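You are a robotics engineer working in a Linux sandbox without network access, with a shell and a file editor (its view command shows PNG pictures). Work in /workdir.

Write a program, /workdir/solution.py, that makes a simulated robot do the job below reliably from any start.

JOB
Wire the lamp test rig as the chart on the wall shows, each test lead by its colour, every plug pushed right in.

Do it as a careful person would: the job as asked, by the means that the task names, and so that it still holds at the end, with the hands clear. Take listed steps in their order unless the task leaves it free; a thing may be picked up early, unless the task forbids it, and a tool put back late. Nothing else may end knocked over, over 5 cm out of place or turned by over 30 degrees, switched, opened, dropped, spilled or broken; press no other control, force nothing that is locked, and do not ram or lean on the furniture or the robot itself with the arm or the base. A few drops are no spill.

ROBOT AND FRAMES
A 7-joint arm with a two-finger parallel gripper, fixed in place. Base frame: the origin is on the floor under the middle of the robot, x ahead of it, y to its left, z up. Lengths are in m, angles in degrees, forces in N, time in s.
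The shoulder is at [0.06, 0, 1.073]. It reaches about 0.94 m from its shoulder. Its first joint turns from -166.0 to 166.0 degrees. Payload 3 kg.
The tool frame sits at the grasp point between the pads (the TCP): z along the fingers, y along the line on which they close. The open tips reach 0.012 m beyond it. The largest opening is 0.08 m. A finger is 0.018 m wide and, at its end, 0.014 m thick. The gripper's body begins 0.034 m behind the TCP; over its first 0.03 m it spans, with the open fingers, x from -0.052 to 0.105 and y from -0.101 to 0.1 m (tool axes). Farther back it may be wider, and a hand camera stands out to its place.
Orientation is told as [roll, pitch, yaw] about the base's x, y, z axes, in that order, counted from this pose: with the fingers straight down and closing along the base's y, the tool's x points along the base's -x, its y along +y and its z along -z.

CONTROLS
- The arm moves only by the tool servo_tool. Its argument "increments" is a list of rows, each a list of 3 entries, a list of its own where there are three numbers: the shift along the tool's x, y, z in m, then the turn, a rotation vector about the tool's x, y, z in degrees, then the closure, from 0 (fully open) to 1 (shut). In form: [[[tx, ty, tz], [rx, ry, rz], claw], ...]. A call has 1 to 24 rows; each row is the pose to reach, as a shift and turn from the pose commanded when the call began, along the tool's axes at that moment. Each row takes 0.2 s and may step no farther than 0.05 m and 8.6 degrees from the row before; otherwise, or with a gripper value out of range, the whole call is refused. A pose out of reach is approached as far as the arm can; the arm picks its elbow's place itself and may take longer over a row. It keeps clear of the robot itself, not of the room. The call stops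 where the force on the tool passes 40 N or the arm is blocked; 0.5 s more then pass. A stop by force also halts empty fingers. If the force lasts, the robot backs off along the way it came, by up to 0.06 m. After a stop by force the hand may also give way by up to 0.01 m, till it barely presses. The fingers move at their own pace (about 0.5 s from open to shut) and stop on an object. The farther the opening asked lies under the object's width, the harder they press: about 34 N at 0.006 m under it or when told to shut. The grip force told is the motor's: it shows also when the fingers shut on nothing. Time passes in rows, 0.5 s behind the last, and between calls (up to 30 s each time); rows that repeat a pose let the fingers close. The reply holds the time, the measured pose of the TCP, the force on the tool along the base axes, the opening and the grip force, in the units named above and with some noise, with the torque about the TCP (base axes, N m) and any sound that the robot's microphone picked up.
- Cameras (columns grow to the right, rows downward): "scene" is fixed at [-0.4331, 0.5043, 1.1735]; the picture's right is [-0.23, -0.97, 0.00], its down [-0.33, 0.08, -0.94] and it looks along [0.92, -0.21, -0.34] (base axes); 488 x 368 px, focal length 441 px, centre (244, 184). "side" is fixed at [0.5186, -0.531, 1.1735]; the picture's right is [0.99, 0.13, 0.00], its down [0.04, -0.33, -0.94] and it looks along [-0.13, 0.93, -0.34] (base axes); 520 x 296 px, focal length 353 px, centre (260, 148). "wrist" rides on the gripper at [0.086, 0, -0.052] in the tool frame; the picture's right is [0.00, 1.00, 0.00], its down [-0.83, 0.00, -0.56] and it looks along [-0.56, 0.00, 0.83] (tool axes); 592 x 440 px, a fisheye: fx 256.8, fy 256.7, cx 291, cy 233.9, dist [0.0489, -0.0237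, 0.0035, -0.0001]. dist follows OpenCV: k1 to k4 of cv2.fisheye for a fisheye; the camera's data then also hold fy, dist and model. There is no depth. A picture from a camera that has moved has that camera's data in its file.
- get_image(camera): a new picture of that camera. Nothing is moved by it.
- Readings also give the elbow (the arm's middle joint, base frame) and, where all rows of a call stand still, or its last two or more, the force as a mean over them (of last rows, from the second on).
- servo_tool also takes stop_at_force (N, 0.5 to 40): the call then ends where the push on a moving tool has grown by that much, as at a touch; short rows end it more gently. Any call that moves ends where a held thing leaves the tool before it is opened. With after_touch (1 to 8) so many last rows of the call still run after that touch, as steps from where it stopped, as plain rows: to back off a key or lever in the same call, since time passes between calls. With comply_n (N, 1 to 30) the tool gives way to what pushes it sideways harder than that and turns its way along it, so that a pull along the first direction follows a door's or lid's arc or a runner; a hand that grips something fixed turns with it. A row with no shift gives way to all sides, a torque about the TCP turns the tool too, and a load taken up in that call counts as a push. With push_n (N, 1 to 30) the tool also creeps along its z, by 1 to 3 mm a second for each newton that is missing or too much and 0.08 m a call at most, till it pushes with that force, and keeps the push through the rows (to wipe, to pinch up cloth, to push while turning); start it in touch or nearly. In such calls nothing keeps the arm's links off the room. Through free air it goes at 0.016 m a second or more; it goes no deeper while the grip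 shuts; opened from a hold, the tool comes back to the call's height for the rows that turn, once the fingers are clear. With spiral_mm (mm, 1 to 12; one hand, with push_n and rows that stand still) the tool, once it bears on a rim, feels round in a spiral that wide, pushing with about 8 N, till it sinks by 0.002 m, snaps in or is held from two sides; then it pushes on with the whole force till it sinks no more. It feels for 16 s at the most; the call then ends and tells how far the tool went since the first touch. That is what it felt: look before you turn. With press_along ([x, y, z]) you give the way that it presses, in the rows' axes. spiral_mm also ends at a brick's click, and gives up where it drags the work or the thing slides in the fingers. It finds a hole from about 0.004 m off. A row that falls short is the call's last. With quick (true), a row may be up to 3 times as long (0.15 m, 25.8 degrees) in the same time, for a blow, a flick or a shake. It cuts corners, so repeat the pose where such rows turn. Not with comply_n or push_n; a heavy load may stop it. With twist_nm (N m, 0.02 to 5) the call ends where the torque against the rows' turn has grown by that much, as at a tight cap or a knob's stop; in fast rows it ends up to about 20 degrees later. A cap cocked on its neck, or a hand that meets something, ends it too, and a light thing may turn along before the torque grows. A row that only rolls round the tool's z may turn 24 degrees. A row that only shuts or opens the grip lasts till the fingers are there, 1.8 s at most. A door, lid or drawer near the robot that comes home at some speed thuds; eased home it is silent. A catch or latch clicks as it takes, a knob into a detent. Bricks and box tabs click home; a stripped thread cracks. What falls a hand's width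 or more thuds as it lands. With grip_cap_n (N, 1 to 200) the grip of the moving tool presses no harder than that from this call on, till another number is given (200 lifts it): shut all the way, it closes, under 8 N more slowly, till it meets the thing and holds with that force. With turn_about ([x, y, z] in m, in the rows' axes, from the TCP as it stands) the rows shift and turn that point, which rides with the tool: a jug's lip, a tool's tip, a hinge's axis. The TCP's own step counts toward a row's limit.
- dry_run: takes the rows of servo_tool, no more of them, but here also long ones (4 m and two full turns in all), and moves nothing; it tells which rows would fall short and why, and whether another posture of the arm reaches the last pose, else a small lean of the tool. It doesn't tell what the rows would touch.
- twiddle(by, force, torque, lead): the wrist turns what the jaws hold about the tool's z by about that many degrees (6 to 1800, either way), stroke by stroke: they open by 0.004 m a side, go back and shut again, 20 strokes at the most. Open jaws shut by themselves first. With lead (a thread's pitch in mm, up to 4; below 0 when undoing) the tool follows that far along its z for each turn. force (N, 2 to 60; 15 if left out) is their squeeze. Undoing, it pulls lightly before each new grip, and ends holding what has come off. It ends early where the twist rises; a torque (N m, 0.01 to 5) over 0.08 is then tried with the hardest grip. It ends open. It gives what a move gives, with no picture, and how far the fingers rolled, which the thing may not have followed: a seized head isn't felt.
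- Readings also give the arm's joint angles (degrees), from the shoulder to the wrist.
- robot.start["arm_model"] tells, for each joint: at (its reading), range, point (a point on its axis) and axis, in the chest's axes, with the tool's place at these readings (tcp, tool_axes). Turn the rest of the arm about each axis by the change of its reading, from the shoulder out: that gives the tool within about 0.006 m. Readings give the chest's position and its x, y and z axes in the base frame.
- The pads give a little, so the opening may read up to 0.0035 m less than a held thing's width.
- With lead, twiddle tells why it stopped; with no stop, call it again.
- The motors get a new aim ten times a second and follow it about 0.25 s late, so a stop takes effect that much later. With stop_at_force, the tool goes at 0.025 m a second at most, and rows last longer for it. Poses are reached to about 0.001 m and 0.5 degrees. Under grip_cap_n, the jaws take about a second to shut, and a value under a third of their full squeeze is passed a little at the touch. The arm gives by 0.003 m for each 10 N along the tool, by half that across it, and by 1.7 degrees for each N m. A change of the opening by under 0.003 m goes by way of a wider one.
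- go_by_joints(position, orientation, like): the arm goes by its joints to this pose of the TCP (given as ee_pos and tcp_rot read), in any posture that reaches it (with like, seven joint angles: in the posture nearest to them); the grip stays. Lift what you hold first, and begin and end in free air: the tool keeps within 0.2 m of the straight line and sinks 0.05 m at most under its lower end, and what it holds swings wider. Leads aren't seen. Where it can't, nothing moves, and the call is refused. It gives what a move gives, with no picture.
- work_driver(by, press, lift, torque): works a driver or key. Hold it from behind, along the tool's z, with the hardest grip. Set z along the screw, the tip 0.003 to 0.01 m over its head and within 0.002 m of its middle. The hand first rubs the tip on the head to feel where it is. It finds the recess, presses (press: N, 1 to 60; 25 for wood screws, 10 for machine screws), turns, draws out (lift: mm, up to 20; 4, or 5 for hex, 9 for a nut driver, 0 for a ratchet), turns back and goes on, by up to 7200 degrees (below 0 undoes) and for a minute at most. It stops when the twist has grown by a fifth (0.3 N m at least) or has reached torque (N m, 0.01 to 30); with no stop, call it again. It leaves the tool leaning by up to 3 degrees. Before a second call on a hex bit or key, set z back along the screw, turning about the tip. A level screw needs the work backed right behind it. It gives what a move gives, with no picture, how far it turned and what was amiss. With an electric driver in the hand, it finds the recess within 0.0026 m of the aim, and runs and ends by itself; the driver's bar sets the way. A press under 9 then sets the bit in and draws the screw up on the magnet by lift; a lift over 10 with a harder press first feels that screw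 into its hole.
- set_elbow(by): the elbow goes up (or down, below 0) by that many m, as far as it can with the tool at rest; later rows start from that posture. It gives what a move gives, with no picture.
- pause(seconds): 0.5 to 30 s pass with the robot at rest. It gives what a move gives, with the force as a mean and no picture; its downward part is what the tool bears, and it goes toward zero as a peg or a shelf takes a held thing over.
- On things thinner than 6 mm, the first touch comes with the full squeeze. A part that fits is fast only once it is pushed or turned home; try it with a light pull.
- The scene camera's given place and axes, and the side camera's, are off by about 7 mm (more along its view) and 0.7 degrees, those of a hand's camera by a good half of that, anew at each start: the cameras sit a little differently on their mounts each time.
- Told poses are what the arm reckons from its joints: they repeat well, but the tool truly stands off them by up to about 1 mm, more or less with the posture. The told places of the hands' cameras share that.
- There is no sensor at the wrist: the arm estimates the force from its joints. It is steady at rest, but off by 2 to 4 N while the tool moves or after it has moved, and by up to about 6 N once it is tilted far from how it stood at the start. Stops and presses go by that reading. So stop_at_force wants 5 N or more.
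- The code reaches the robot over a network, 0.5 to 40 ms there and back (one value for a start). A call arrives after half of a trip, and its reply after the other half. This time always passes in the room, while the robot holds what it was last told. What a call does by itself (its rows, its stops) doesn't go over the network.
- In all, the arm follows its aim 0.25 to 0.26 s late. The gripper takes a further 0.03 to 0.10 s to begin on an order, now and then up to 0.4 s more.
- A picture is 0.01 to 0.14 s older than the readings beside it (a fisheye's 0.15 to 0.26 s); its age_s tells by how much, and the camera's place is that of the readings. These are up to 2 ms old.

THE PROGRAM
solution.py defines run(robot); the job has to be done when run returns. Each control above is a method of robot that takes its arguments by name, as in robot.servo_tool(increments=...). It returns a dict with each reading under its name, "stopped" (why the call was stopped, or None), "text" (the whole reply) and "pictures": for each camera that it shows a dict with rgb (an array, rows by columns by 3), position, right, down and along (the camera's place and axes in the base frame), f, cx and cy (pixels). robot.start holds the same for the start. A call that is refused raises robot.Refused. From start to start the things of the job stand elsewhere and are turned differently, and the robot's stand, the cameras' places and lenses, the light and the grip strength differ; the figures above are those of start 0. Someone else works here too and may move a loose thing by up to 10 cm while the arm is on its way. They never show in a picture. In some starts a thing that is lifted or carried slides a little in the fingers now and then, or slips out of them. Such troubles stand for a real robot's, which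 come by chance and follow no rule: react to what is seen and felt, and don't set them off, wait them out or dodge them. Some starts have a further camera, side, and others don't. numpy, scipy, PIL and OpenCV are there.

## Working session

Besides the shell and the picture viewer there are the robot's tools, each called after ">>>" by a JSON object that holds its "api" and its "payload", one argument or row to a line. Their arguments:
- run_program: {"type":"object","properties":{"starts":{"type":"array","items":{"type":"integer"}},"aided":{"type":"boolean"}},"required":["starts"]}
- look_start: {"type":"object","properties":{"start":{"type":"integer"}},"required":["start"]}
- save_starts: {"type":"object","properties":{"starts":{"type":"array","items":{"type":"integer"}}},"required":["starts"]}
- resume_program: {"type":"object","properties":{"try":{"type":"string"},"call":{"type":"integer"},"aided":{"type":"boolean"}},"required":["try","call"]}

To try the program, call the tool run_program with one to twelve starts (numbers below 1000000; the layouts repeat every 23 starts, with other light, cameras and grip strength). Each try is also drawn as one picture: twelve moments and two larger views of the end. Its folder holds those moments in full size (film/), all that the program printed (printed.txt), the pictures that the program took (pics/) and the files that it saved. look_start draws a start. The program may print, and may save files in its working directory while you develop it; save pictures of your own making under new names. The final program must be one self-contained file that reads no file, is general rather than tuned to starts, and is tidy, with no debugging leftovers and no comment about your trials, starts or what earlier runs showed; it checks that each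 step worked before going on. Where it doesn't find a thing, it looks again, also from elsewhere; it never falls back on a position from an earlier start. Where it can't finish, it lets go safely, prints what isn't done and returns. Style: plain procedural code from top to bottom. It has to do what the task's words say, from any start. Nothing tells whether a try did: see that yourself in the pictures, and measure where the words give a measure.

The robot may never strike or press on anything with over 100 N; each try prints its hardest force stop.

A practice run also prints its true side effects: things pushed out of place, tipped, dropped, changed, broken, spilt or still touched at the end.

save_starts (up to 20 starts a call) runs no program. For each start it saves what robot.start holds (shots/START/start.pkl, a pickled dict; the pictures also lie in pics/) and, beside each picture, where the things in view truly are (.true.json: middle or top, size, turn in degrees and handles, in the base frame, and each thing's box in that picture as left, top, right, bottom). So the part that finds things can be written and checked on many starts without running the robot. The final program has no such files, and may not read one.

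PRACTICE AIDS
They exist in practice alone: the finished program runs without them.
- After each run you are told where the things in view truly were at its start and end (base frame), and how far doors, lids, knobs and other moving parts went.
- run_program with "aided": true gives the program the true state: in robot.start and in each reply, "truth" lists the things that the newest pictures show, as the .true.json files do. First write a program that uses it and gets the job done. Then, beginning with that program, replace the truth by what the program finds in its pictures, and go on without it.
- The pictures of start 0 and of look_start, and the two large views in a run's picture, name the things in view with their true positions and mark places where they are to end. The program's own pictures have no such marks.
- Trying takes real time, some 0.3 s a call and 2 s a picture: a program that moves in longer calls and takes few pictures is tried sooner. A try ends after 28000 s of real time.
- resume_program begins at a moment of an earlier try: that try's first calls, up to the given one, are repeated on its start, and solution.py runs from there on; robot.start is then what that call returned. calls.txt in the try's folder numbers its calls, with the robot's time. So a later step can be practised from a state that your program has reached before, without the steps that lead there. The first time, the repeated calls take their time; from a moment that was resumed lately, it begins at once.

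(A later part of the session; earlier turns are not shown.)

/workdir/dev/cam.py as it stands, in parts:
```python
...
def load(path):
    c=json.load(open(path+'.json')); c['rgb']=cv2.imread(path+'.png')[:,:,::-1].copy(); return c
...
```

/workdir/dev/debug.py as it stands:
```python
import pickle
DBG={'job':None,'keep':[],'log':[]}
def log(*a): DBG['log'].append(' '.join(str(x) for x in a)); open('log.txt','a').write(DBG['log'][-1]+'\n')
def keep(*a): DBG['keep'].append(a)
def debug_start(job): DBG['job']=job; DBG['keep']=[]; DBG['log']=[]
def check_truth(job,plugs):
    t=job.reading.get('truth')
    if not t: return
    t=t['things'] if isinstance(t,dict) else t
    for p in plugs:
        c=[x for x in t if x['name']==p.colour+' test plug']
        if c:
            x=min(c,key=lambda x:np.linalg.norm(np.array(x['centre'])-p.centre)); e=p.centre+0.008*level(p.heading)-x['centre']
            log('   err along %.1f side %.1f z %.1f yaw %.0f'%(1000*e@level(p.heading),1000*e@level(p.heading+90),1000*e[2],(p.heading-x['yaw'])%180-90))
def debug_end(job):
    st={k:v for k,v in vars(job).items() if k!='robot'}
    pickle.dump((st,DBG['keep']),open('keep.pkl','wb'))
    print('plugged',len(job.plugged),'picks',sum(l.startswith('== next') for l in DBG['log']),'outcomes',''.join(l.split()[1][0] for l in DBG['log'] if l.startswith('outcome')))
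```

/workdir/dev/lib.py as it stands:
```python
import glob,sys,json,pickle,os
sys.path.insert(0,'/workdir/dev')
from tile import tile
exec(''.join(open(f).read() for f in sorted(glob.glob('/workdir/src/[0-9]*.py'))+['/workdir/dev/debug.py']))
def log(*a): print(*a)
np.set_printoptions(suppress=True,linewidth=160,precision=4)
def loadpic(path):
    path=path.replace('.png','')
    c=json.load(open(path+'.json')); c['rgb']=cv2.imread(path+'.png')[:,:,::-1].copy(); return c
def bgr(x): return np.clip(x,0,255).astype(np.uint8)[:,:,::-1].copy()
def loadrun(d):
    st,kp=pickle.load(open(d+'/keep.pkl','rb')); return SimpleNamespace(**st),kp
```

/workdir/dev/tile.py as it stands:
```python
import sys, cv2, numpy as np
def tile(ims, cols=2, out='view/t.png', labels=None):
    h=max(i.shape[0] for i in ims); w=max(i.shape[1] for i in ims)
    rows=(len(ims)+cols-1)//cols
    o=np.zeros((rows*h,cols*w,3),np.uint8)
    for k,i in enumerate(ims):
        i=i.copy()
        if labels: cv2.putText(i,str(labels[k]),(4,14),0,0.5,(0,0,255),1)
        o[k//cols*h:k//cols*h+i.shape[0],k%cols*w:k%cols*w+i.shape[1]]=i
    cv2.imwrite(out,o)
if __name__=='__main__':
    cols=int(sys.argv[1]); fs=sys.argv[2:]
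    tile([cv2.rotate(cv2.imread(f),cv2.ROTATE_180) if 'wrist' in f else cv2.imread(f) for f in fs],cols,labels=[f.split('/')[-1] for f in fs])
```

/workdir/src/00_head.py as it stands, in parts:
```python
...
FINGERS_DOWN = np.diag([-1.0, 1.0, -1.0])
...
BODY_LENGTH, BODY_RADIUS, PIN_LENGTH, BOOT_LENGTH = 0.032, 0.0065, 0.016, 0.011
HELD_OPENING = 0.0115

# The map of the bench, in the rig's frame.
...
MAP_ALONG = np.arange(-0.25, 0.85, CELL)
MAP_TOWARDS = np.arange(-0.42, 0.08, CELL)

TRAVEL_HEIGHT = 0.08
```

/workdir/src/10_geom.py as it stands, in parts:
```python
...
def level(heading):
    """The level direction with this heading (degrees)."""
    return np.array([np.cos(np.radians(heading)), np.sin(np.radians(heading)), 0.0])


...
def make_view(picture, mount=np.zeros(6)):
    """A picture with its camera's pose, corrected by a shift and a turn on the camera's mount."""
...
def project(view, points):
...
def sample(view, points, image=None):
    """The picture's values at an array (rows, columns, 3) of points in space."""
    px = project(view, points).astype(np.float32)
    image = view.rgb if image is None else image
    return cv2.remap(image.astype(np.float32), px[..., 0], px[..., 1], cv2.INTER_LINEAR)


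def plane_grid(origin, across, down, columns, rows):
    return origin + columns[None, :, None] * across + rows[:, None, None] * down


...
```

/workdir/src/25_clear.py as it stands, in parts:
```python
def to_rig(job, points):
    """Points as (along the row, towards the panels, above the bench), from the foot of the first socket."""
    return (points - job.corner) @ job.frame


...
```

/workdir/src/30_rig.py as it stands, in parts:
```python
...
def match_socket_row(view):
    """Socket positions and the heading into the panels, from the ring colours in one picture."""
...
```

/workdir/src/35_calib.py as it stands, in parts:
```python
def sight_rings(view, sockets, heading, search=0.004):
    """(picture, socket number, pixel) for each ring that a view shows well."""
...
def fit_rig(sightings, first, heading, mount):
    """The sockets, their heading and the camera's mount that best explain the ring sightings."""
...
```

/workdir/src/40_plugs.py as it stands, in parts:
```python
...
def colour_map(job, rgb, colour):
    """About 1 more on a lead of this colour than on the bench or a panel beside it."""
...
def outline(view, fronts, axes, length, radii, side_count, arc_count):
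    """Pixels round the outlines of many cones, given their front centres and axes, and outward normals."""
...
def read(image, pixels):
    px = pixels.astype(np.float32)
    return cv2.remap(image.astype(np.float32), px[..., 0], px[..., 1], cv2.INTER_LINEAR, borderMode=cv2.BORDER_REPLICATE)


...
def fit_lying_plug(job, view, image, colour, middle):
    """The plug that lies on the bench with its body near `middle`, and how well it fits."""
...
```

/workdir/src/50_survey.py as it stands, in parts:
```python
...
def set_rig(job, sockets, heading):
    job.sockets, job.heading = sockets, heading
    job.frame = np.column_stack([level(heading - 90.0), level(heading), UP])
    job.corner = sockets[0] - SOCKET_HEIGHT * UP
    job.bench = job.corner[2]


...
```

```bash
cd /workdir && cut -c1-220 runs/010_start0/log.txt runs/010_start16/log.txt; cat > /tmp/a.py <<'E'
exec(open('dev/lib.py').read())
for d in ('runs/010_start0','runs/010_start16'):
  job,kp=loadrun(d)
  _,S1,S2=kp[0]
  for S in (S1,S2):
    pics=list({id(p):p for p,_,_ in S}.values())
    so,h,m,e=fit_rig(S,job.sockets[0],45,np.zeros(6))
    print(so[0],round(h,2),(m*1000).round(1),round(e,2))
    print(' '.join(str(np.mean([project(make_view(p,m),so[k])-px for q,k,px in S if q is p],axis=0).round(1)) for p in pics))
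E
python3 /tmp/a.py
```

```text
8 8 [0.13 0.05] [-0.1  0.2  0. ] [ 0.   0.  -0.1] 0.237 dict_keys(['stopped', 'text', 'time_s', 'ee_pos', 'tcp_rot', 'contact_force', 'mean force', 'torque', 'opening', 'grasp_force', 'joint angles', 'elbow', 'chest posi
8 8 [ 0.61 -0.38] [ 0.1 -0.1 -0.1] [-0.1  0.   0.1] 0.233 dict_keys(['stopped', 'text', 'time_s', 'ee_pos', 'tcp_rot', 'contact_force', 'mean force', 'torque', 'opening', 'grasp_force', 'joint angles', 'elbow', 'chest po
10 10 [-0.03  0.06] [ 0.1  0.  -0.1] [ 0.  -0.1  0. ] 0.233 dict_keys(['stopped', 'text', 'time_s', 'ee_pos', 'tcp_rot', 'contact_force', 'mean force', 'torque', 'opening', 'grasp_force', 'joint angles', 'elbow', 'chest 
8 8 [0.23 0.6 ] [0.1 0.  0.1] [ 0.   0.  -0.1] 0.218 dict_keys(['stopped', 'text', 'time_s', 'ee_pos', 'tcp_rot', 'contact_force', 'mean force', 'torque', 'opening', 'grasp_force', 'joint angles', 'elbow', 'chest positio
8 8 [-0.23  0.25] [ 0.1 -0.2  0.1] [0.  0.  0.1] 0.223 dict_keys(['stopped', 'text', 'time_s', 'ee_pos', 'tcp_rot', 'contact_force', 'mean force', 'torque', 'opening', 'grasp_force', 'joint angles', 'elbow', 'chest posit
6 6 [-0.06 -0.06] [-0.   0.1 -0. ] [0.  0.  0.1] 0.247 dict_keys(['stopped', 'text', 'time_s', 'ee_pos', 'tcp_rot', 'contact_force', 'mean force', 'torque', 'opening', 'grasp_force', 'joint angles', 'elbow', 'chest posit
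8 8 [-0.07  0.09] [-0.1  0.1  0.1] [ 0.  -0.1  0. ] 0.242 dict_keys(['stopped', 'text', 'time_s', 'ee_pos', 'tcp_rot', 'contact_force', 'mean force', 'torque', 'opening', 'grasp_force', 'joint angles', 'elbow', 'chest po
7 7 [0.13 0.41] [ 0.  0. -0.] [0. 0. 0.] 0.232 dict_keys(['stopped', 'text', 'time_s', 'ee_pos', 'tcp_rot', 'contact_force', 'mean force', 'torque', 'opening', 'grasp_force', 'joint angles', 'elbow', 'chest position', 'c
4 4 [-0.11  0.01] [-0.1  0.1 -0. ] [0. 0. 0.] 0.242 dict_keys(['stopped', 'text', 'time_s', 'ee_pos', 'tcp_rot', 'contact_force', 'mean force', 'torque', 'opening', 'grasp_force', 'joint angles', 'elbow', 'chest position
7 7 [ 0.26 -0.13] [0.1 0.  0.1] [ 0.   0.  -0.1] 0.225 dict_keys(['stopped', 'text', 'time_s', 'ee_pos', 'tcp_rot', 'contact_force', 'mean force', 'torque', 'opening', 'grasp_force', 'joint angles', 'elbow', 'chest posit
8 8 [-0.23 -0.25] [ 0.  -0.1  0. ] [0. 0. 0.] 0.249 dict_keys(['stopped', 'text', 'time_s', 'ee_pos', 'tcp_rot', 'contact_force', 'mean force', 'torque', 'opening', 'grasp_force', 'joint angles', 'elbow', 'chest position
6 6 [ 0.15 -0.37] [ 0.1 -0.1  0.2] [0. 0. 0.] 0.24 dict_keys(['stopped', 'text', 'time_s', 'ee_pos', 'tcp_rot', 'contact_force', 'mean force', 'torque', 'opening', 'grasp_force', 'joint angles', 'elbow', 'chest position'
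7 7 [-0.05  0.09] [0. 0. 0.] [0. 0. 0.] 0.175 dict_keys(['stopped', 'text', 'time_s', 'ee_pos', 'tcp_rot', 'contact_force', 'mean force', 'torque', 'opening', 'grasp_force', 'joint angles', 'elbow', 'chest position', 'ch
5 5 [-0.12  0.01] [ 0. -0.  0.] [0. 0. 0.] 0.187 dict_keys(['stopped', 'text', 'time_s', 'ee_pos', 'tcp_rot', 'contact_force', 'mean force', 'torque', 'opening', 'grasp_force', 'joint angles', 'elbow', 'chest position', 
10 10 [ 0.07 -0.13] [-0.  0. -0.] [0. 0. 0.] 0.202 dict_keys(['stopped', 'text', 'time_s', 'ee_pos', 'tcp_rot', 'contact_force', 'mean force', 'torque', 'opening', 'grasp_force', 'joint angles', 'elbow', 'chest position'
6 6 [ 0.05 -0.04] [0.  0.1 0. ] [0. 0. 0.] 0.184 dict_keys(['stopped', 'text', 'time_s', 'ee_pos', 'tcp_rot', 'contact_force', 'mean force', 'torque', 'opening', 'grasp_force', 'joint angles', 'elbow', 'chest position', 
6 6 [ 0.01 -0.09] [ 0.   0.1 -0. ] [0. 0. 0.] 0.196 dict_keys(['stopped', 'text', 'time_s', 'ee_pos', 'tcp_rot', 'contact_force', 'mean force', 'torque', 'opening', 'grasp_force', 'joint angles', 'elbow', 'chest position
6 6 [0.03 0.11] [-0.1  0.1 -0.1] [ 0.   0.  -0.1] 0.187 dict_keys(['stopped', 'text', 'time_s', 'ee_pos', 'tcp_rot', 'contact_force', 'mean force', 'torque', 'opening', 'grasp_force', 'joint angles', 'elbow', 'chest posi
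7 7 [0.04 0.02] [ 0.1 -0.1  0. ] [0.  0.1 0. ] 0.179 dict_keys(['stopped', 'text', 'time_s', 'ee_pos', 'tcp_rot', 'contact_force', 'mean force', 'torque', 'opening', 'grasp_force', 'joint angles', 'elbow', 'chest positio
7 7 [-0.25  0.  ] [-0.1  0.1  0. ] [0.  0.  0.1] 0.187 dict_keys(['stopped', 'text', 'time_s', 'ee_pos', 'tcp_rot', 'contact_force', 'mean force', 'torque', 'opening', 'grasp_force', 'joint angles', 'elbow', 'chest posit
4 4 [-0.07 -0.03] [ 0. -0. -0.] [0. 0. 0.] 0.175 dict_keys(['stopped', 'text', 'time_s', 'ee_pos', 'tcp_rot', 'contact_force', 'mean force', 'torque', 'opening', 'grasp_force', 'joint angles', 'elbow', 'chest position', 
7 7 [0.1  0.05] [ 0.1 -0.1 -0. ] [0. 0. 0.] 0.203 dict_keys(['stopped', 'text', 'time_s', 'ee_pos', 'tcp_rot', 'contact_force', 'mean force', 'torque', 'opening', 'grasp_force', 'joint angles', 'elbow', 'chest position',
7 7 [-0.04  0.  ] [-0.  -0.  -0.1] [0. 0. 0.] 0.178 dict_keys(['stopped', 'text', 'time_s', 'ee_pos', 'tcp_rot', 'contact_force', 'mean force', 'torque', 'opening', 'grasp_force', 'joint angles', 'elbow', 'chest position
6 6 [-0.02  0.01] [-0.1 -0.  -0. ] [0. 0. 0.] 0.19 dict_keys(['stopped', 'text', 'time_s', 'ee_pos', 'tcp_rot', 'contact_force', 'mean force', 'torque', 'opening', 'grasp_force', 'joint angles', 'elbow', 'chest position'
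[0.3011 0.5978 0.7866] 45.0 [ 3.6  2.7 -2.2 -5.1  4.2 -3.8] 0.23
[ 0.1 -0.1] [-0.1  0.5] [ 0.  -0.1] [-0.  -0.5] [0.4 0. ] [-0.1  0.2] [-0. -0.] [-0.2 -0.4] [0. 0.] [-0.2  0.1] [0.2 0.2] [0.  0.1]
[0.3008 0.5968 0.7878] 45.0 [ 3.1  3.3 -3.6 -5.1  4.  -3.8] 0.12
[ 0. -0.] [0.1 0. ] [0. 0.] [-0.1 -0. ] [ 0.1 -0. ] [-0.   0.2] [0.1 0.2] [-0.1 -0. ] [ 0. -0.] [-0.1 -0. ] [-0.1 -0.2] [ 0.  -0.1]
[0.4768 0.563  0.7884] 45.06 [-0.   1.  -6.7 -3.8 -0.3  2.7] 0.16
[ 0.3 -0.2] [ 0.2 -0. ] [-0.1  0.1] [-0.1  0.2] [0.1 0. ] [-0.1 -0. ] [-0. -0.] [ 0.2 -0.1] [-0.1  0.1] [-0.1  0.1] [-0.   0.1] [-0.2 -0.3]
[0.4767 0.5629 0.7883] 45.07 [-0.1  0.9 -6.8 -3.8 -0.2  2.6] 0.14
[ 0.2 -0.1] [ 0.1 -0. ] [-0. -0.] [-0.   0.1] [0.2 0.1] [0. 0.] [-0.1 -0. ] [ 0.1 -0.1] [-0.2  0.1] [-0.1  0.2] [-0.1  0. ] [-0.1 -0.2]
```

```bash
cd /workdir && cat > /tmp/a.py <<'E'
exec(open('dev/lib.py').read())
job,kp=loadrun('runs/009_start0')
N=[k for k in kp if k[0]=='near'][:2]
ims=[]
m2=np.array([3.1,3.3,-3.6,-5.1,4,-3.8])/1000
for _,view,plug,near in N:
    view=make_view(view.picture,m2)
    im=colour_map(job,view.rgb,'black')
    p=fit_lying_plug(job,view,im,'black',plug.centre)
    print(p)
    c=project(view,plug.centre); x0,y0=int(c[0])-60,int(c[1])-60; S=4
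    crop=lambda im: cv2.resize(im[y0:y0+120,x0:x0+120],None,fx=S,fy=S,interpolation=cv2.INTER_CUBIC)
    a=crop(bgr(view.rgb*1.5)); b=crop(bgr(np.dstack([im*120]*3)))
    px,_=outline(view,(p.centre+0.016*level(p.heading))[None],level(p.heading)[None],BODY_LENGTH,(BODY_RADIUS,)*2,8,7)
    for q in px[0]: cv2.circle(a,(int((q[0]-x0+.5)*S),int((q[1]-y0+.5)*S)),2,(0,255,0),-1)
    ims+=[cv2.rotate(i,cv2.ROTATE_180) for i in (a,b)]
    print(view.rgb[int(c[1]),int(c[0])-24:int(c[0])+25:3].T)
tile(ims,2)
E
python3 /tmp/a.py
```

```text
namespace(colour='black', centre=array([0.4267, 0.3706, 0.7467]), heading=np.float64(44.66396873755835), fit=0.463262140750885, rank=np.float32(0.5997668))
[[130 127 123 122 116  66  49  49  51  50  49  51  71 103 109 119 124]
 [125 123 118 118 112  65  48  49  51  49  48  50  69  97 105 115 119]
 [101 100  96  95  93  57  45  45  48  46  45  46  60  81  85  93  96]]
namespace(colour='black', centre=array([0.309 , 0.4877, 0.7467]), heading=np.float64(83.42818769213676), fit=0.32381197810173035, rank=np.float32(0.53150135))
[[ 97  94  87  77  67  62  42  42  42  43  47  47  63  87  88  98 104]
 [ 92  88  82  72  62  59  41  40  41  42  46  46  60  82  83  91  99]
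 [ 73  70  64  57  48  49  36  36  38  38  42  41  52  68  66  73  79]]
```

View /workdir/view/t.png

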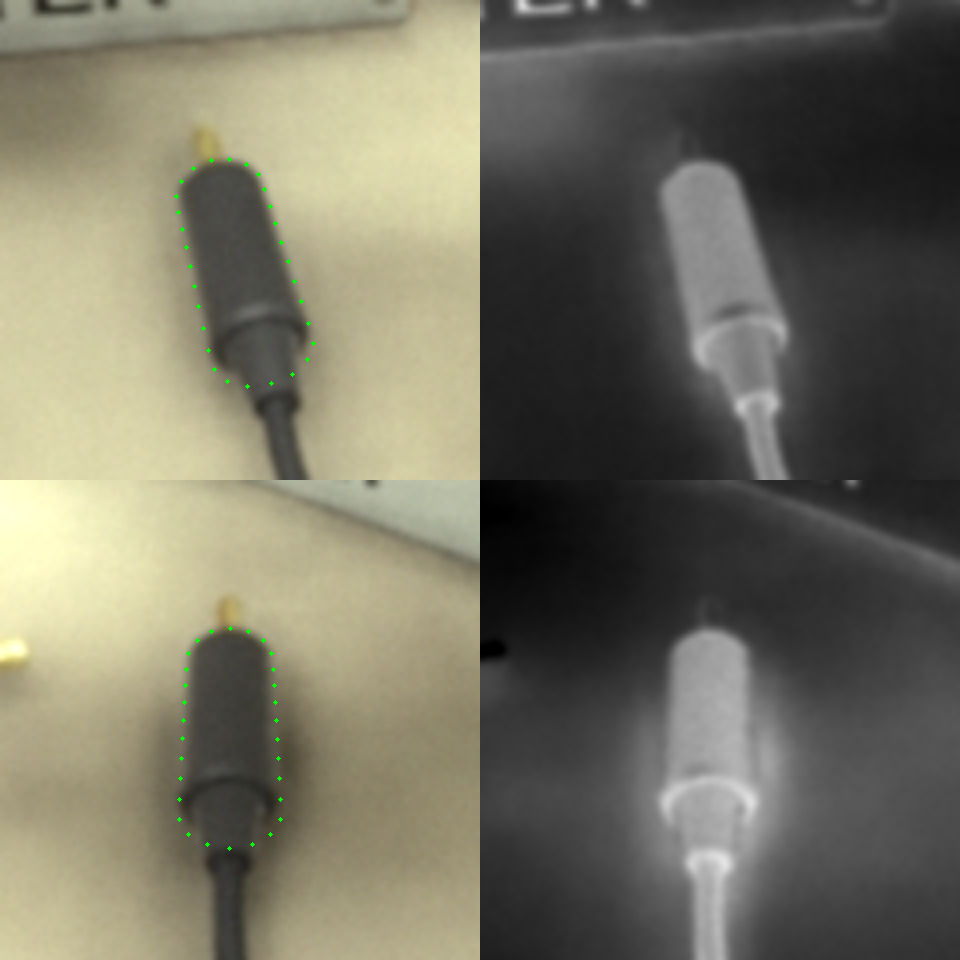

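```bash
cd /workdir && ls runs/ | grep 005 | tr '\n' ' '; cat > /tmp/a.py <<'E'
exec(open('dev/lib.py').read())
d=pickle.load(open('runs/005_start1/log.pkl','rb'))
print(type(d), len(d)); 
def desc(x,i=0):
    if isinstance(x,dict): return {k:(desc(v,i+1) if i<1 else type(v).__name__) for k,v in x.items()}
    if isinstance(x,(list,tuple)): return [desc(v,i+1) for v in x[:4]] if i<3 else '..'
    return type(x).__name__
print(desc(d))
E
python3 /tmp/a.py | cut -c1-1200; cat dev/exp2.py | head -30
```

```text
005_start1 005_start16 005_start17 005_start2 005_start21 005_start22 005_start3 005_start4 005_start5 005_start6 005_start7 005_start8 <class 'list'> 3
[{'stopped': 'NoneType', 'text': 'str', 'taken': 'str', 'truth': 'list', 'pictures': 'dict'}, {'stopped': 'NoneType', 'text': 'str', 'taken': 'str', 'truth': 'list', 'pictures': 'dict'}, {'stopped': 'NoneType', 'text': 'str', 'taken': 'str', 'truth': 'list', 'pictures': 'dict'}]
def probe(job,p,A,dirn,dist,tag):
    move(job,p,A,rest=1)
    move(job,p+dirn*dist,A,step=0.003,stop_at_force=6)
    q=tcp(job)-job.sockets[0]; h=job.heading
    print(tag,'d %.4f r %.4f z %.4f'%(q@level(h),q@level(h-90),tcp(job)[2]),job.reading['tcp_rot'],job.reading['contact_force'],job.reading['torque'],bool(job.reading['stopped']))
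    move(job,p,A)
def run(robot):
    job=SimpleNamespace(robot=robot,reading=robot.start,claw=0.0,mount=np.zeros(6))
    survey(job)
    h=job.heading; d=level(h); r=level(h-90); S=job.sockets[0].copy(); S[2]=0
    P=lambda a,b,z: S+a*d+b*r+z*UP
    move(job,P(-0.1,0.42,0.85),hand_axes(h,0))
    for t in (0,15,25,30,35,40):
        probe(job,P(-0.05,0.36,0.785),hand_axes(h,t),-UP,0.04,f'table tilt {t}')
    move(job,P(-0.1,0.36,0.93),hand_axes(h,10))
    for b,n in [(0.59,'lux'),(0.46,'lamp'),(0.215,'meter'),(0.03,'supply')]:
        move(job,P(0.012,b,0.93),hand_axes(h,10))
        probe(job,P(0.012,b,0.885),hand_axes(h,10),-UP,0.05,'top '+n)
        move(job,P(0.012,b,0.93))
    move(job,P(-0.06,0.03,0.93))
    for t in (10,20,25,30,35):
        probe(job,P(-0.055,0.03,0.798),hand_axes(h,t),d,0.05,f'supply tilt {t}')
    probe(job,P(-0.04,0.03,0.82),hand_axes(h,45),d,0.05,f'finger 45')
    probe(job,P(-0.04,0.59,0.82),hand_axes(h,45),d,0.05,f'finger 45')
    move(job,P(-0.1,0.3,0.93))
```

```bash
cd /workdir && cat > dev/over.py <<'E'
# offline jobs from the overview pictures of run 005 (rig found from the picture itself)
exec(open('dev/lib.py').read())
def over_jobs():
    if os.path.exists('dev/over.pkl'): return pickle.load(open('dev/over.pkl','rb'))
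    out={}
    for d in sorted(glob.glob('runs/005_start*')):
        L=pickle.load(open(d+'/log.pkl','rb'))
        pics=[r['pictures']['wrist'] for r in L]
        job=SimpleNamespace(mount=np.zeros(6),plugged={},claw=1.0)
        row=None
        for p in pics[::-1]:
            row=match_socket_row(make_view(p))
            if row: break
        if row is None: continue
        so,h=row
        S=sum((sight_rings(make_view(p),so,h,0.012) for p in pics),[])
        so,h,m,e=fit_rig(S,so[0],h,np.zeros(6)); job.mount=m
        set_rig(job,so,h); job.pics=pics; job.truth=L[1]['truth']
        out[d]=job
    pickle.dump(out,open('dev/over.pkl','wb')); return out
E
cat > /tmp/a.py <<'E'
exec(open('dev/over.py').read())
J=over_jobs(); ims=[]
for d,job in list(J.items())[:12]:
    v=make_view(job.pics[1],job.mount)
    print(d,job.sockets[0],to_rig(job,v.origin))
    rgb=sample(v,plane_grid(job.corner,job.frame[:,0],job.frame[:,1],MAP_ALONG[::3],MAP_TOWARDS[::3]))
    ims.append(bgr(rgb[::-1]))
tile(ims,3)
E
python3 /tmp/a.py
```

```text
runs/005_start1 [0.2677 0.631  0.7869] [ 0.2979 -0.2945  0.2763]
runs/005_start16 [0.4769 0.5627 0.7888] [ 0.2024 -0.3025  0.2731]
runs/005_start17 [0.4057 0.5649 0.7874] [ 0.2273 -0.297   0.2741]
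runs/005_start2 [0.4049 0.5636 0.7871] [ 0.2235 -0.3054  0.2775]
runs/005_start21 [0.3679 0.7376 0.7852] [ 0.2984 -0.2925  0.2767]
runs/005_start22 [0.4454 0.6701 0.7903] [ 0.2508 -0.3008  0.2699]
runs/005_start3 [0.3728 0.5938 0.7856] [ 0.2438 -0.3079  0.287 ]
runs/005_start4 [0.3725 0.7342 0.7869] [ 0.2961 -0.3289  0.2855]
runs/005_start5 [0.3011 0.5961 0.7879] [ 0.2744 -0.2965  0.2764]
runs/005_start6 [0.409  0.5611 0.7877] [ 0.2204 -0.2995  0.2705]
runs/005_start7 [0.445  0.6673 0.7883] [ 0.2474 -0.3005  0.2806]
runs/005_start8 [0.3698 0.5974 0.788 ] [ 0.2511 -0.2935  0.2765]
```

View /workdir/view/t.png

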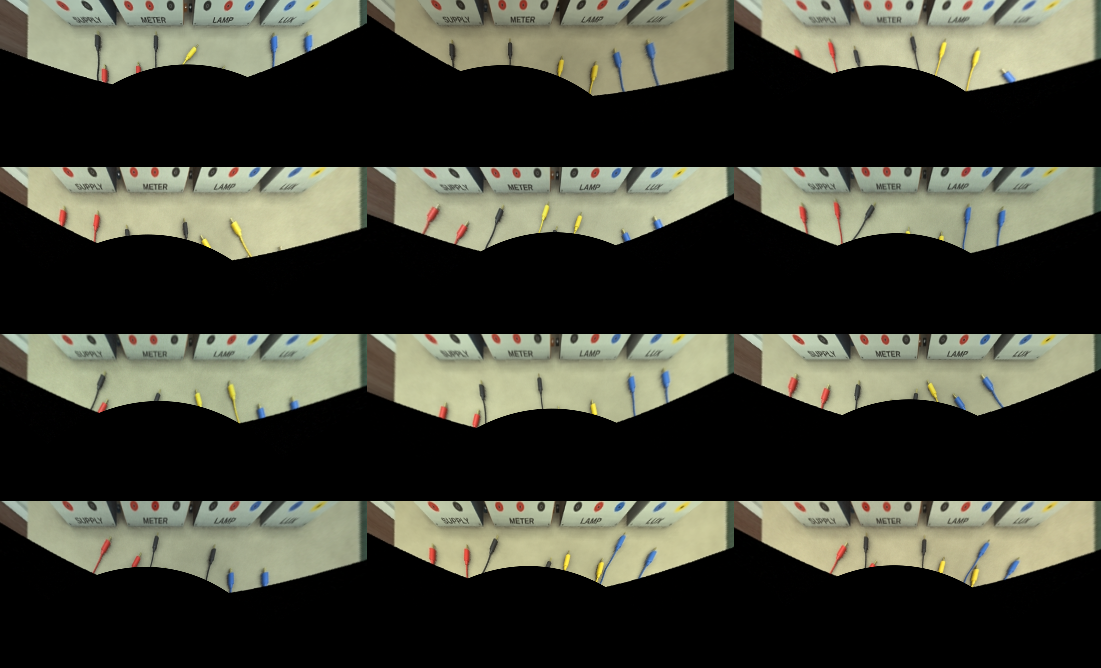

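```bash
cd /workdir && cp -r src dev/src_v1 && python3 - <<'E'
import re
def sub(path, old, new):
    s=open(path).read(); assert old in s,(path,old); open(path,'w').write(s.replace(old,new))
sub('src/00_head.py','TRAVEL_HEIGHT = 0.08\n','''TRAVEL_HEIGHT = 0.08
OVERVIEWS = [(0.31, -0.13, 0.25), (0.08, -0.10, 0.20), (0.54, -0.10, 0.20), (0.31, -0.08, 0.19), (0.31, -0.22, 0.25)]
''')
sub('src/00_head.py','HELD_OPENING = 0.0115\n','CABLE_WIDTH, HELD_OPENING = 0.004, 0.0115\n')
E
cat > src/20_move.py <<'E'
# ---------------------------------------------------------------- moving

def tcp(job):
    return np.array(job.reading["ee_pos"])


def tool_axes(job):
    return Rotation.from_euler("xyz", job.reading["tcp_rot"], degrees=True).as_matrix() @ FINGERS_DOWN


def force(job):
    return np.array(job.reading["contact_force"])


def servo(job, rows, **options):
    job.reading = job.robot.servo_tool(increments=rows, **options)
    if job.reading["stopped"]: log('   STOP', job.reading["stopped"], to_rig(job, tcp(job)).round(3) if hasattr(job, 'corner') else tcp(job))  #DEBUG
    return not job.reading["stopped"]


def row_towards(job, position, axes):
    """The shift and turn, in the tool's axes, from where the tool is to a pose."""
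    now = tool_axes(job)
    return now.T @ (position - tcp(job)), Rotation.from_matrix(now.T @ axes).as_rotvec(degrees=True)


def is_at(job, position, axes, distance=0.004, angle=3.0):
    shift, turn = row_towards(job, position, axes)
    return np.linalg.norm(shift) < distance and np.linalg.norm(turn) < angle


def move(job, position, axes=None, step=0.03, rest=0, **options):
    """Go in a straight line; False if the arm was stopped on the way."""
    axes = tool_axes(job) if axes is None else axes
    for _ in range(8):
        shift, turn = row_towards(job, position, axes)
        count = max(1, int(np.ceil(max(np.linalg.norm(shift) / step, np.linalg.norm(turn) / 6.0))))
        parts = np.minimum(np.arange(1, count + rest + 1) / count, 1.0)[:24]
        if not servo(job, [[list(shift * s), list(turn * s), job.claw] for s in parts], **options):
            return False
        if parts[-1] == 1.0:
            return True
    return False


def settle(job, position, axes, tolerance=0.0003):
    """Take out what is left of the error after a move."""
    for _ in range(3):
        if not is_at(job, position, axes, tolerance, 0.5):
            move(job, position, axes, step=0.01, rest=1)


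def aim_opening(job, opening):
    """Set the opening that the fingers take during the next move."""
    job.claw = float(np.clip(1.0 - opening / 0.08, 0.0, 1.0))


def set_opening(job, opening):
    aim_opening(job, opening)
    servo(job, [[[0, 0, 0], [0, 0, 0], job.claw]] * 2)


def look(job):
    """A picture from the hand camera, once the arm has come to rest."""
    job.reading = job.robot.pause(seconds=0.9)
    return make_view(job.robot.get_image(camera="wrist")["pictures"]["wrist"], job.mount)


E
cat > /tmp/a.py <<'E'
exec(open('dev/over.py').read())
J=over_jobs()
def first_step(profile, ticks):
    steps = np.abs(np.log(profile[8:] / profile[:-8])).max(axis=1) > 0.2
    return ticks[np.argmax(np.append(steps, True))], np.abs(np.log(profile[8:] / profile[:-8])).max(axis=1)
for d,job in J.items():
    v=make_view(job.pics[2],job.mount)
    rgb=sample(v,plane_grid(job.corner,job.frame[:,0],job.frame[:,1],MAP_ALONG,MAP_TOWARDS))+6
    columns, rows = (MAP_ALONG > 0.05) & (MAP_ALONG < 0.55), (MAP_TOWARDS > -0.17) & (MAP_TOWARDS < -0.04)
    across, deep = np.median(rgb[rows], axis=0), np.median(rgb[:, columns], axis=1)
    l,r,f=MAP_ALONG<0.0,MAP_ALONG>0.6,MAP_TOWARDS<-0.1
    out=[first_step(across[l][::-1],MAP_ALONG[l][::-1]),first_step(across[r],MAP_ALONG[r]),first_step(deep[f][::-1],MAP_TOWARDS[f][::-1])]
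    print(d,to_rig(job,v.origin).round(2),[round(o[0],3) for o in out],[(o[1][:max(np.argmax(o[1]>.2)-6,1)].max().round(2),o[1][np.argmax(o[1]>.2):][:10].max().round(2)) for o in out])
E
python3 /tmp/a.py | sed 's/np.float[0-9]*//g'
```

```text
runs/005_start1 [ 0.3  -0.28  0.34] [(-0.16), (0.65), (-0.131)] [((0.01), (1.11)), ((0.08), (0.95)), ((0.04), (3.31))]
runs/005_start16 [ 0.2  -0.29  0.34] [(-0.079), (0.6), (-0.141)] [((0.08), (2.88)), ((0.24), (0.44)), ((0.05), (0.46))]
runs/005_start17 [ 0.23 -0.28  0.34] [(-0.035), (0.82), (-0.138)] [((0.05), (0.65)), ((0.02), (0.59)), ((0.02), (3.53))]
runs/005_start2 [ 0.23 -0.29  0.34] [(-0.042), (0.82), (-0.139)] [((0.06), (0.82)), ((0.02), (0.79)), ((0.02), (3.39))]
runs/005_start21 [ 0.3  -0.28  0.34] [(-0.161), (0.611), (-0.137)] [((0.05), (1.05)), ((0.19), (0.37)), ((0.02), (3.37))]
runs/005_start22 [ 0.25 -0.29  0.34] [(-0.019), (0.795), (-0.141)] [((0.03), (0.54)), ((0.03), (0.91)), ((0.06), (3.24))]
runs/005_start3 [ 0.25 -0.29  0.35] [(-0.145), (0.82), (-0.143)] [((0.02), (1.86)), ((0.03), (0.7)), ((0.02), (3.24))]
runs/005_start4 [ 0.3  -0.31  0.36] [(-0.161), (0.633), (-0.168)] [((0.02), (0.97)), ((0.08), (0.53)), ((0.02), (3.32))]
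runs/005_start5 [ 0.27 -0.28  0.34] [(-0.053), (0.747), (-0.137)] [((0.08), (0.27)), ((0.02), (2.2)), ((0.02), (3.36))]
runs/005_start6 [ 0.22 -0.28  0.34] [(-0.11), (0.819), (-0.137)] [((0.02), (2.66)), ((0.02), (0.73)), ((0.02), (3.11))]
runs/005_start7 [ 0.25 -0.28  0.35] [(-0.035), (0.788), (-0.134)] [((0.05), (0.84)), ((0.02), (1.23)), ((0.02), (3.36))]
runs/005_start8 [ 0.25 -0.28  0.34] [(-0.104), (0.821), (-0.133)] [((0.02), (1.7)), ((0.02), (1.41)), ((0.02), (3.4))]
```

```bash
cd /workdir && cat > /tmp/a.py <<'E'
exec(open('dev/over.py').read())
from scipy.ndimage import median_filter
J=over_jobs()
def first_step(profile, ticks):
    profile=median_filter(profile,size=(41,1),mode='nearest')
    steps = np.abs(np.log(profile[8:] / profile[:-8])).max(axis=1) > 0.2
    return ticks[np.argmax(np.append(steps, True))], np.abs(np.log(profile[8:] / profile[:-8])).max(axis=1)
j9,_=loadrun('runs/009_start0'); j9.pics=[loadpic('runs/009_start0/pics/026_wrist.png')]; J['009']=j9
ims=[]
for d,job in J.items():
    v=make_view(job.pics[0],job.mount)
    rgb=sample(v,plane_grid(job.corner,job.frame[:,0],job.frame[:,1],MAP_ALONG,MAP_TOWARDS))+6
    ims.append(bgr(rgb[::-3,::3]))
    columns, rows = (MAP_ALONG > 0.05) & (MAP_ALONG < 0.55), (MAP_TOWARDS > -0.17) & (MAP_TOWARDS < -0.04)
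    across, deep = np.median(rgb[rows], axis=0), np.median(rgb[:, columns], axis=1)
    l,r,f=MAP_ALONG<0.0,MAP_ALONG>0.6,MAP_TOWARDS<-0.1
    out=[first_step(across[l][::-1],MAP_ALONG[l][::-1]),first_step(across[r],MAP_ALONG[r]),first_step(deep[f][::-1],MAP_TOWARDS[f][::-1])]
    print(d,to_rig(job,v.origin).round(2),[round(o[0],3) for o in out],[(o[1][:max(np.argmax(o[1]>.2)-6,1)].max().round(2),o[1][np.argmax(o[1]>.2):][:10].max().round(2)) for o in out])
tile(ims[-9:],3)
E
python3 /tmp/a.py | sed 's/np.float[0-9]*//g'
```

```text
runs/005_start1 [ 0.29 -0.22  0.32] [(-0.161), (0.82), (-0.277)] [((0.01), (0.67)), ((0.06), (0.94)), ((0.02), (0.58))]
runs/005_start16 [ 0.22 -0.23  0.32] [(-0.16), (0.6), (-0.276)] [((0.1), (0.73)), ((0.2), (0.33)), ((0.03), (0.74))]
runs/005_start17 [ 0.24 -0.23  0.32] [(-0.16), (0.82), (-0.277)] [((0.05), (0.64)), ((0.01), (0.55)), ((0.04), (0.47))]
runs/005_start2 [ 0.23 -0.23  0.33] [(-0.161), (0.82), (-0.277)] [((0.07), (0.72)), ((0.01), (0.74)), ((0.02), (0.44))]
runs/005_start21 [ 0.3  -0.22  0.32] [(-0.162), (0.822), (-0.278)] [((0.02), (0.64)), ((0.03), (0.85)), ((0.02), (0.49))]
runs/005_start22 [ 0.25 -0.23  0.31] [(-0.159), (0.817), (-0.276)] [((0.07), (0.66)), ((0.01), (0.72)), ((0.02), (0.39))]
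runs/005_start3 [ 0.25 -0.23  0.34] [(-0.161), (0.821), (-0.277)] [((0.01), (0.63)), ((0.02), (0.63)), ((0.03), (0.43))]
runs/005_start4 [ 0.29 -0.25  0.34] [(-0.161), (0.822), (-0.278)] [((0.02), (0.8)), ((0.1), (0.75)), ((0.02), (0.39))]
runs/005_start5 [ 0.27 -0.22  0.32] [(-0.16), (0.821), (-0.277)] [((0.04), (0.65)), ((0.01), (0.88)), ((0.05), (0.52))]
runs/005_start6 [ 0.23 -0.22  0.32] [(-0.16), (0.821), (-0.277)] [((0.02), (0.7)), ((0.01), (0.7)), ((0.03), (0.69))]
runs/005_start7 [ 0.25 -0.23  0.32] [(-0.16), (0.819), (-0.276)] [((0.05), (0.67)), ((0.02), (0.81)), ((0.04), (0.43))]
runs/005_start8 [ 0.26 -0.22  0.32] [(-0.16), (0.821), (-0.277)] [((0.01), (0.63)), ((0.01), (0.7)), ((0.03), (0.51))]
009 [ 0.15 -0.21  0.21] [(-0.159), (0.842), (-0.208)] [((0.04), (0.79)), ((0.0), (0.0)), ((0.01), (3.47))]
```

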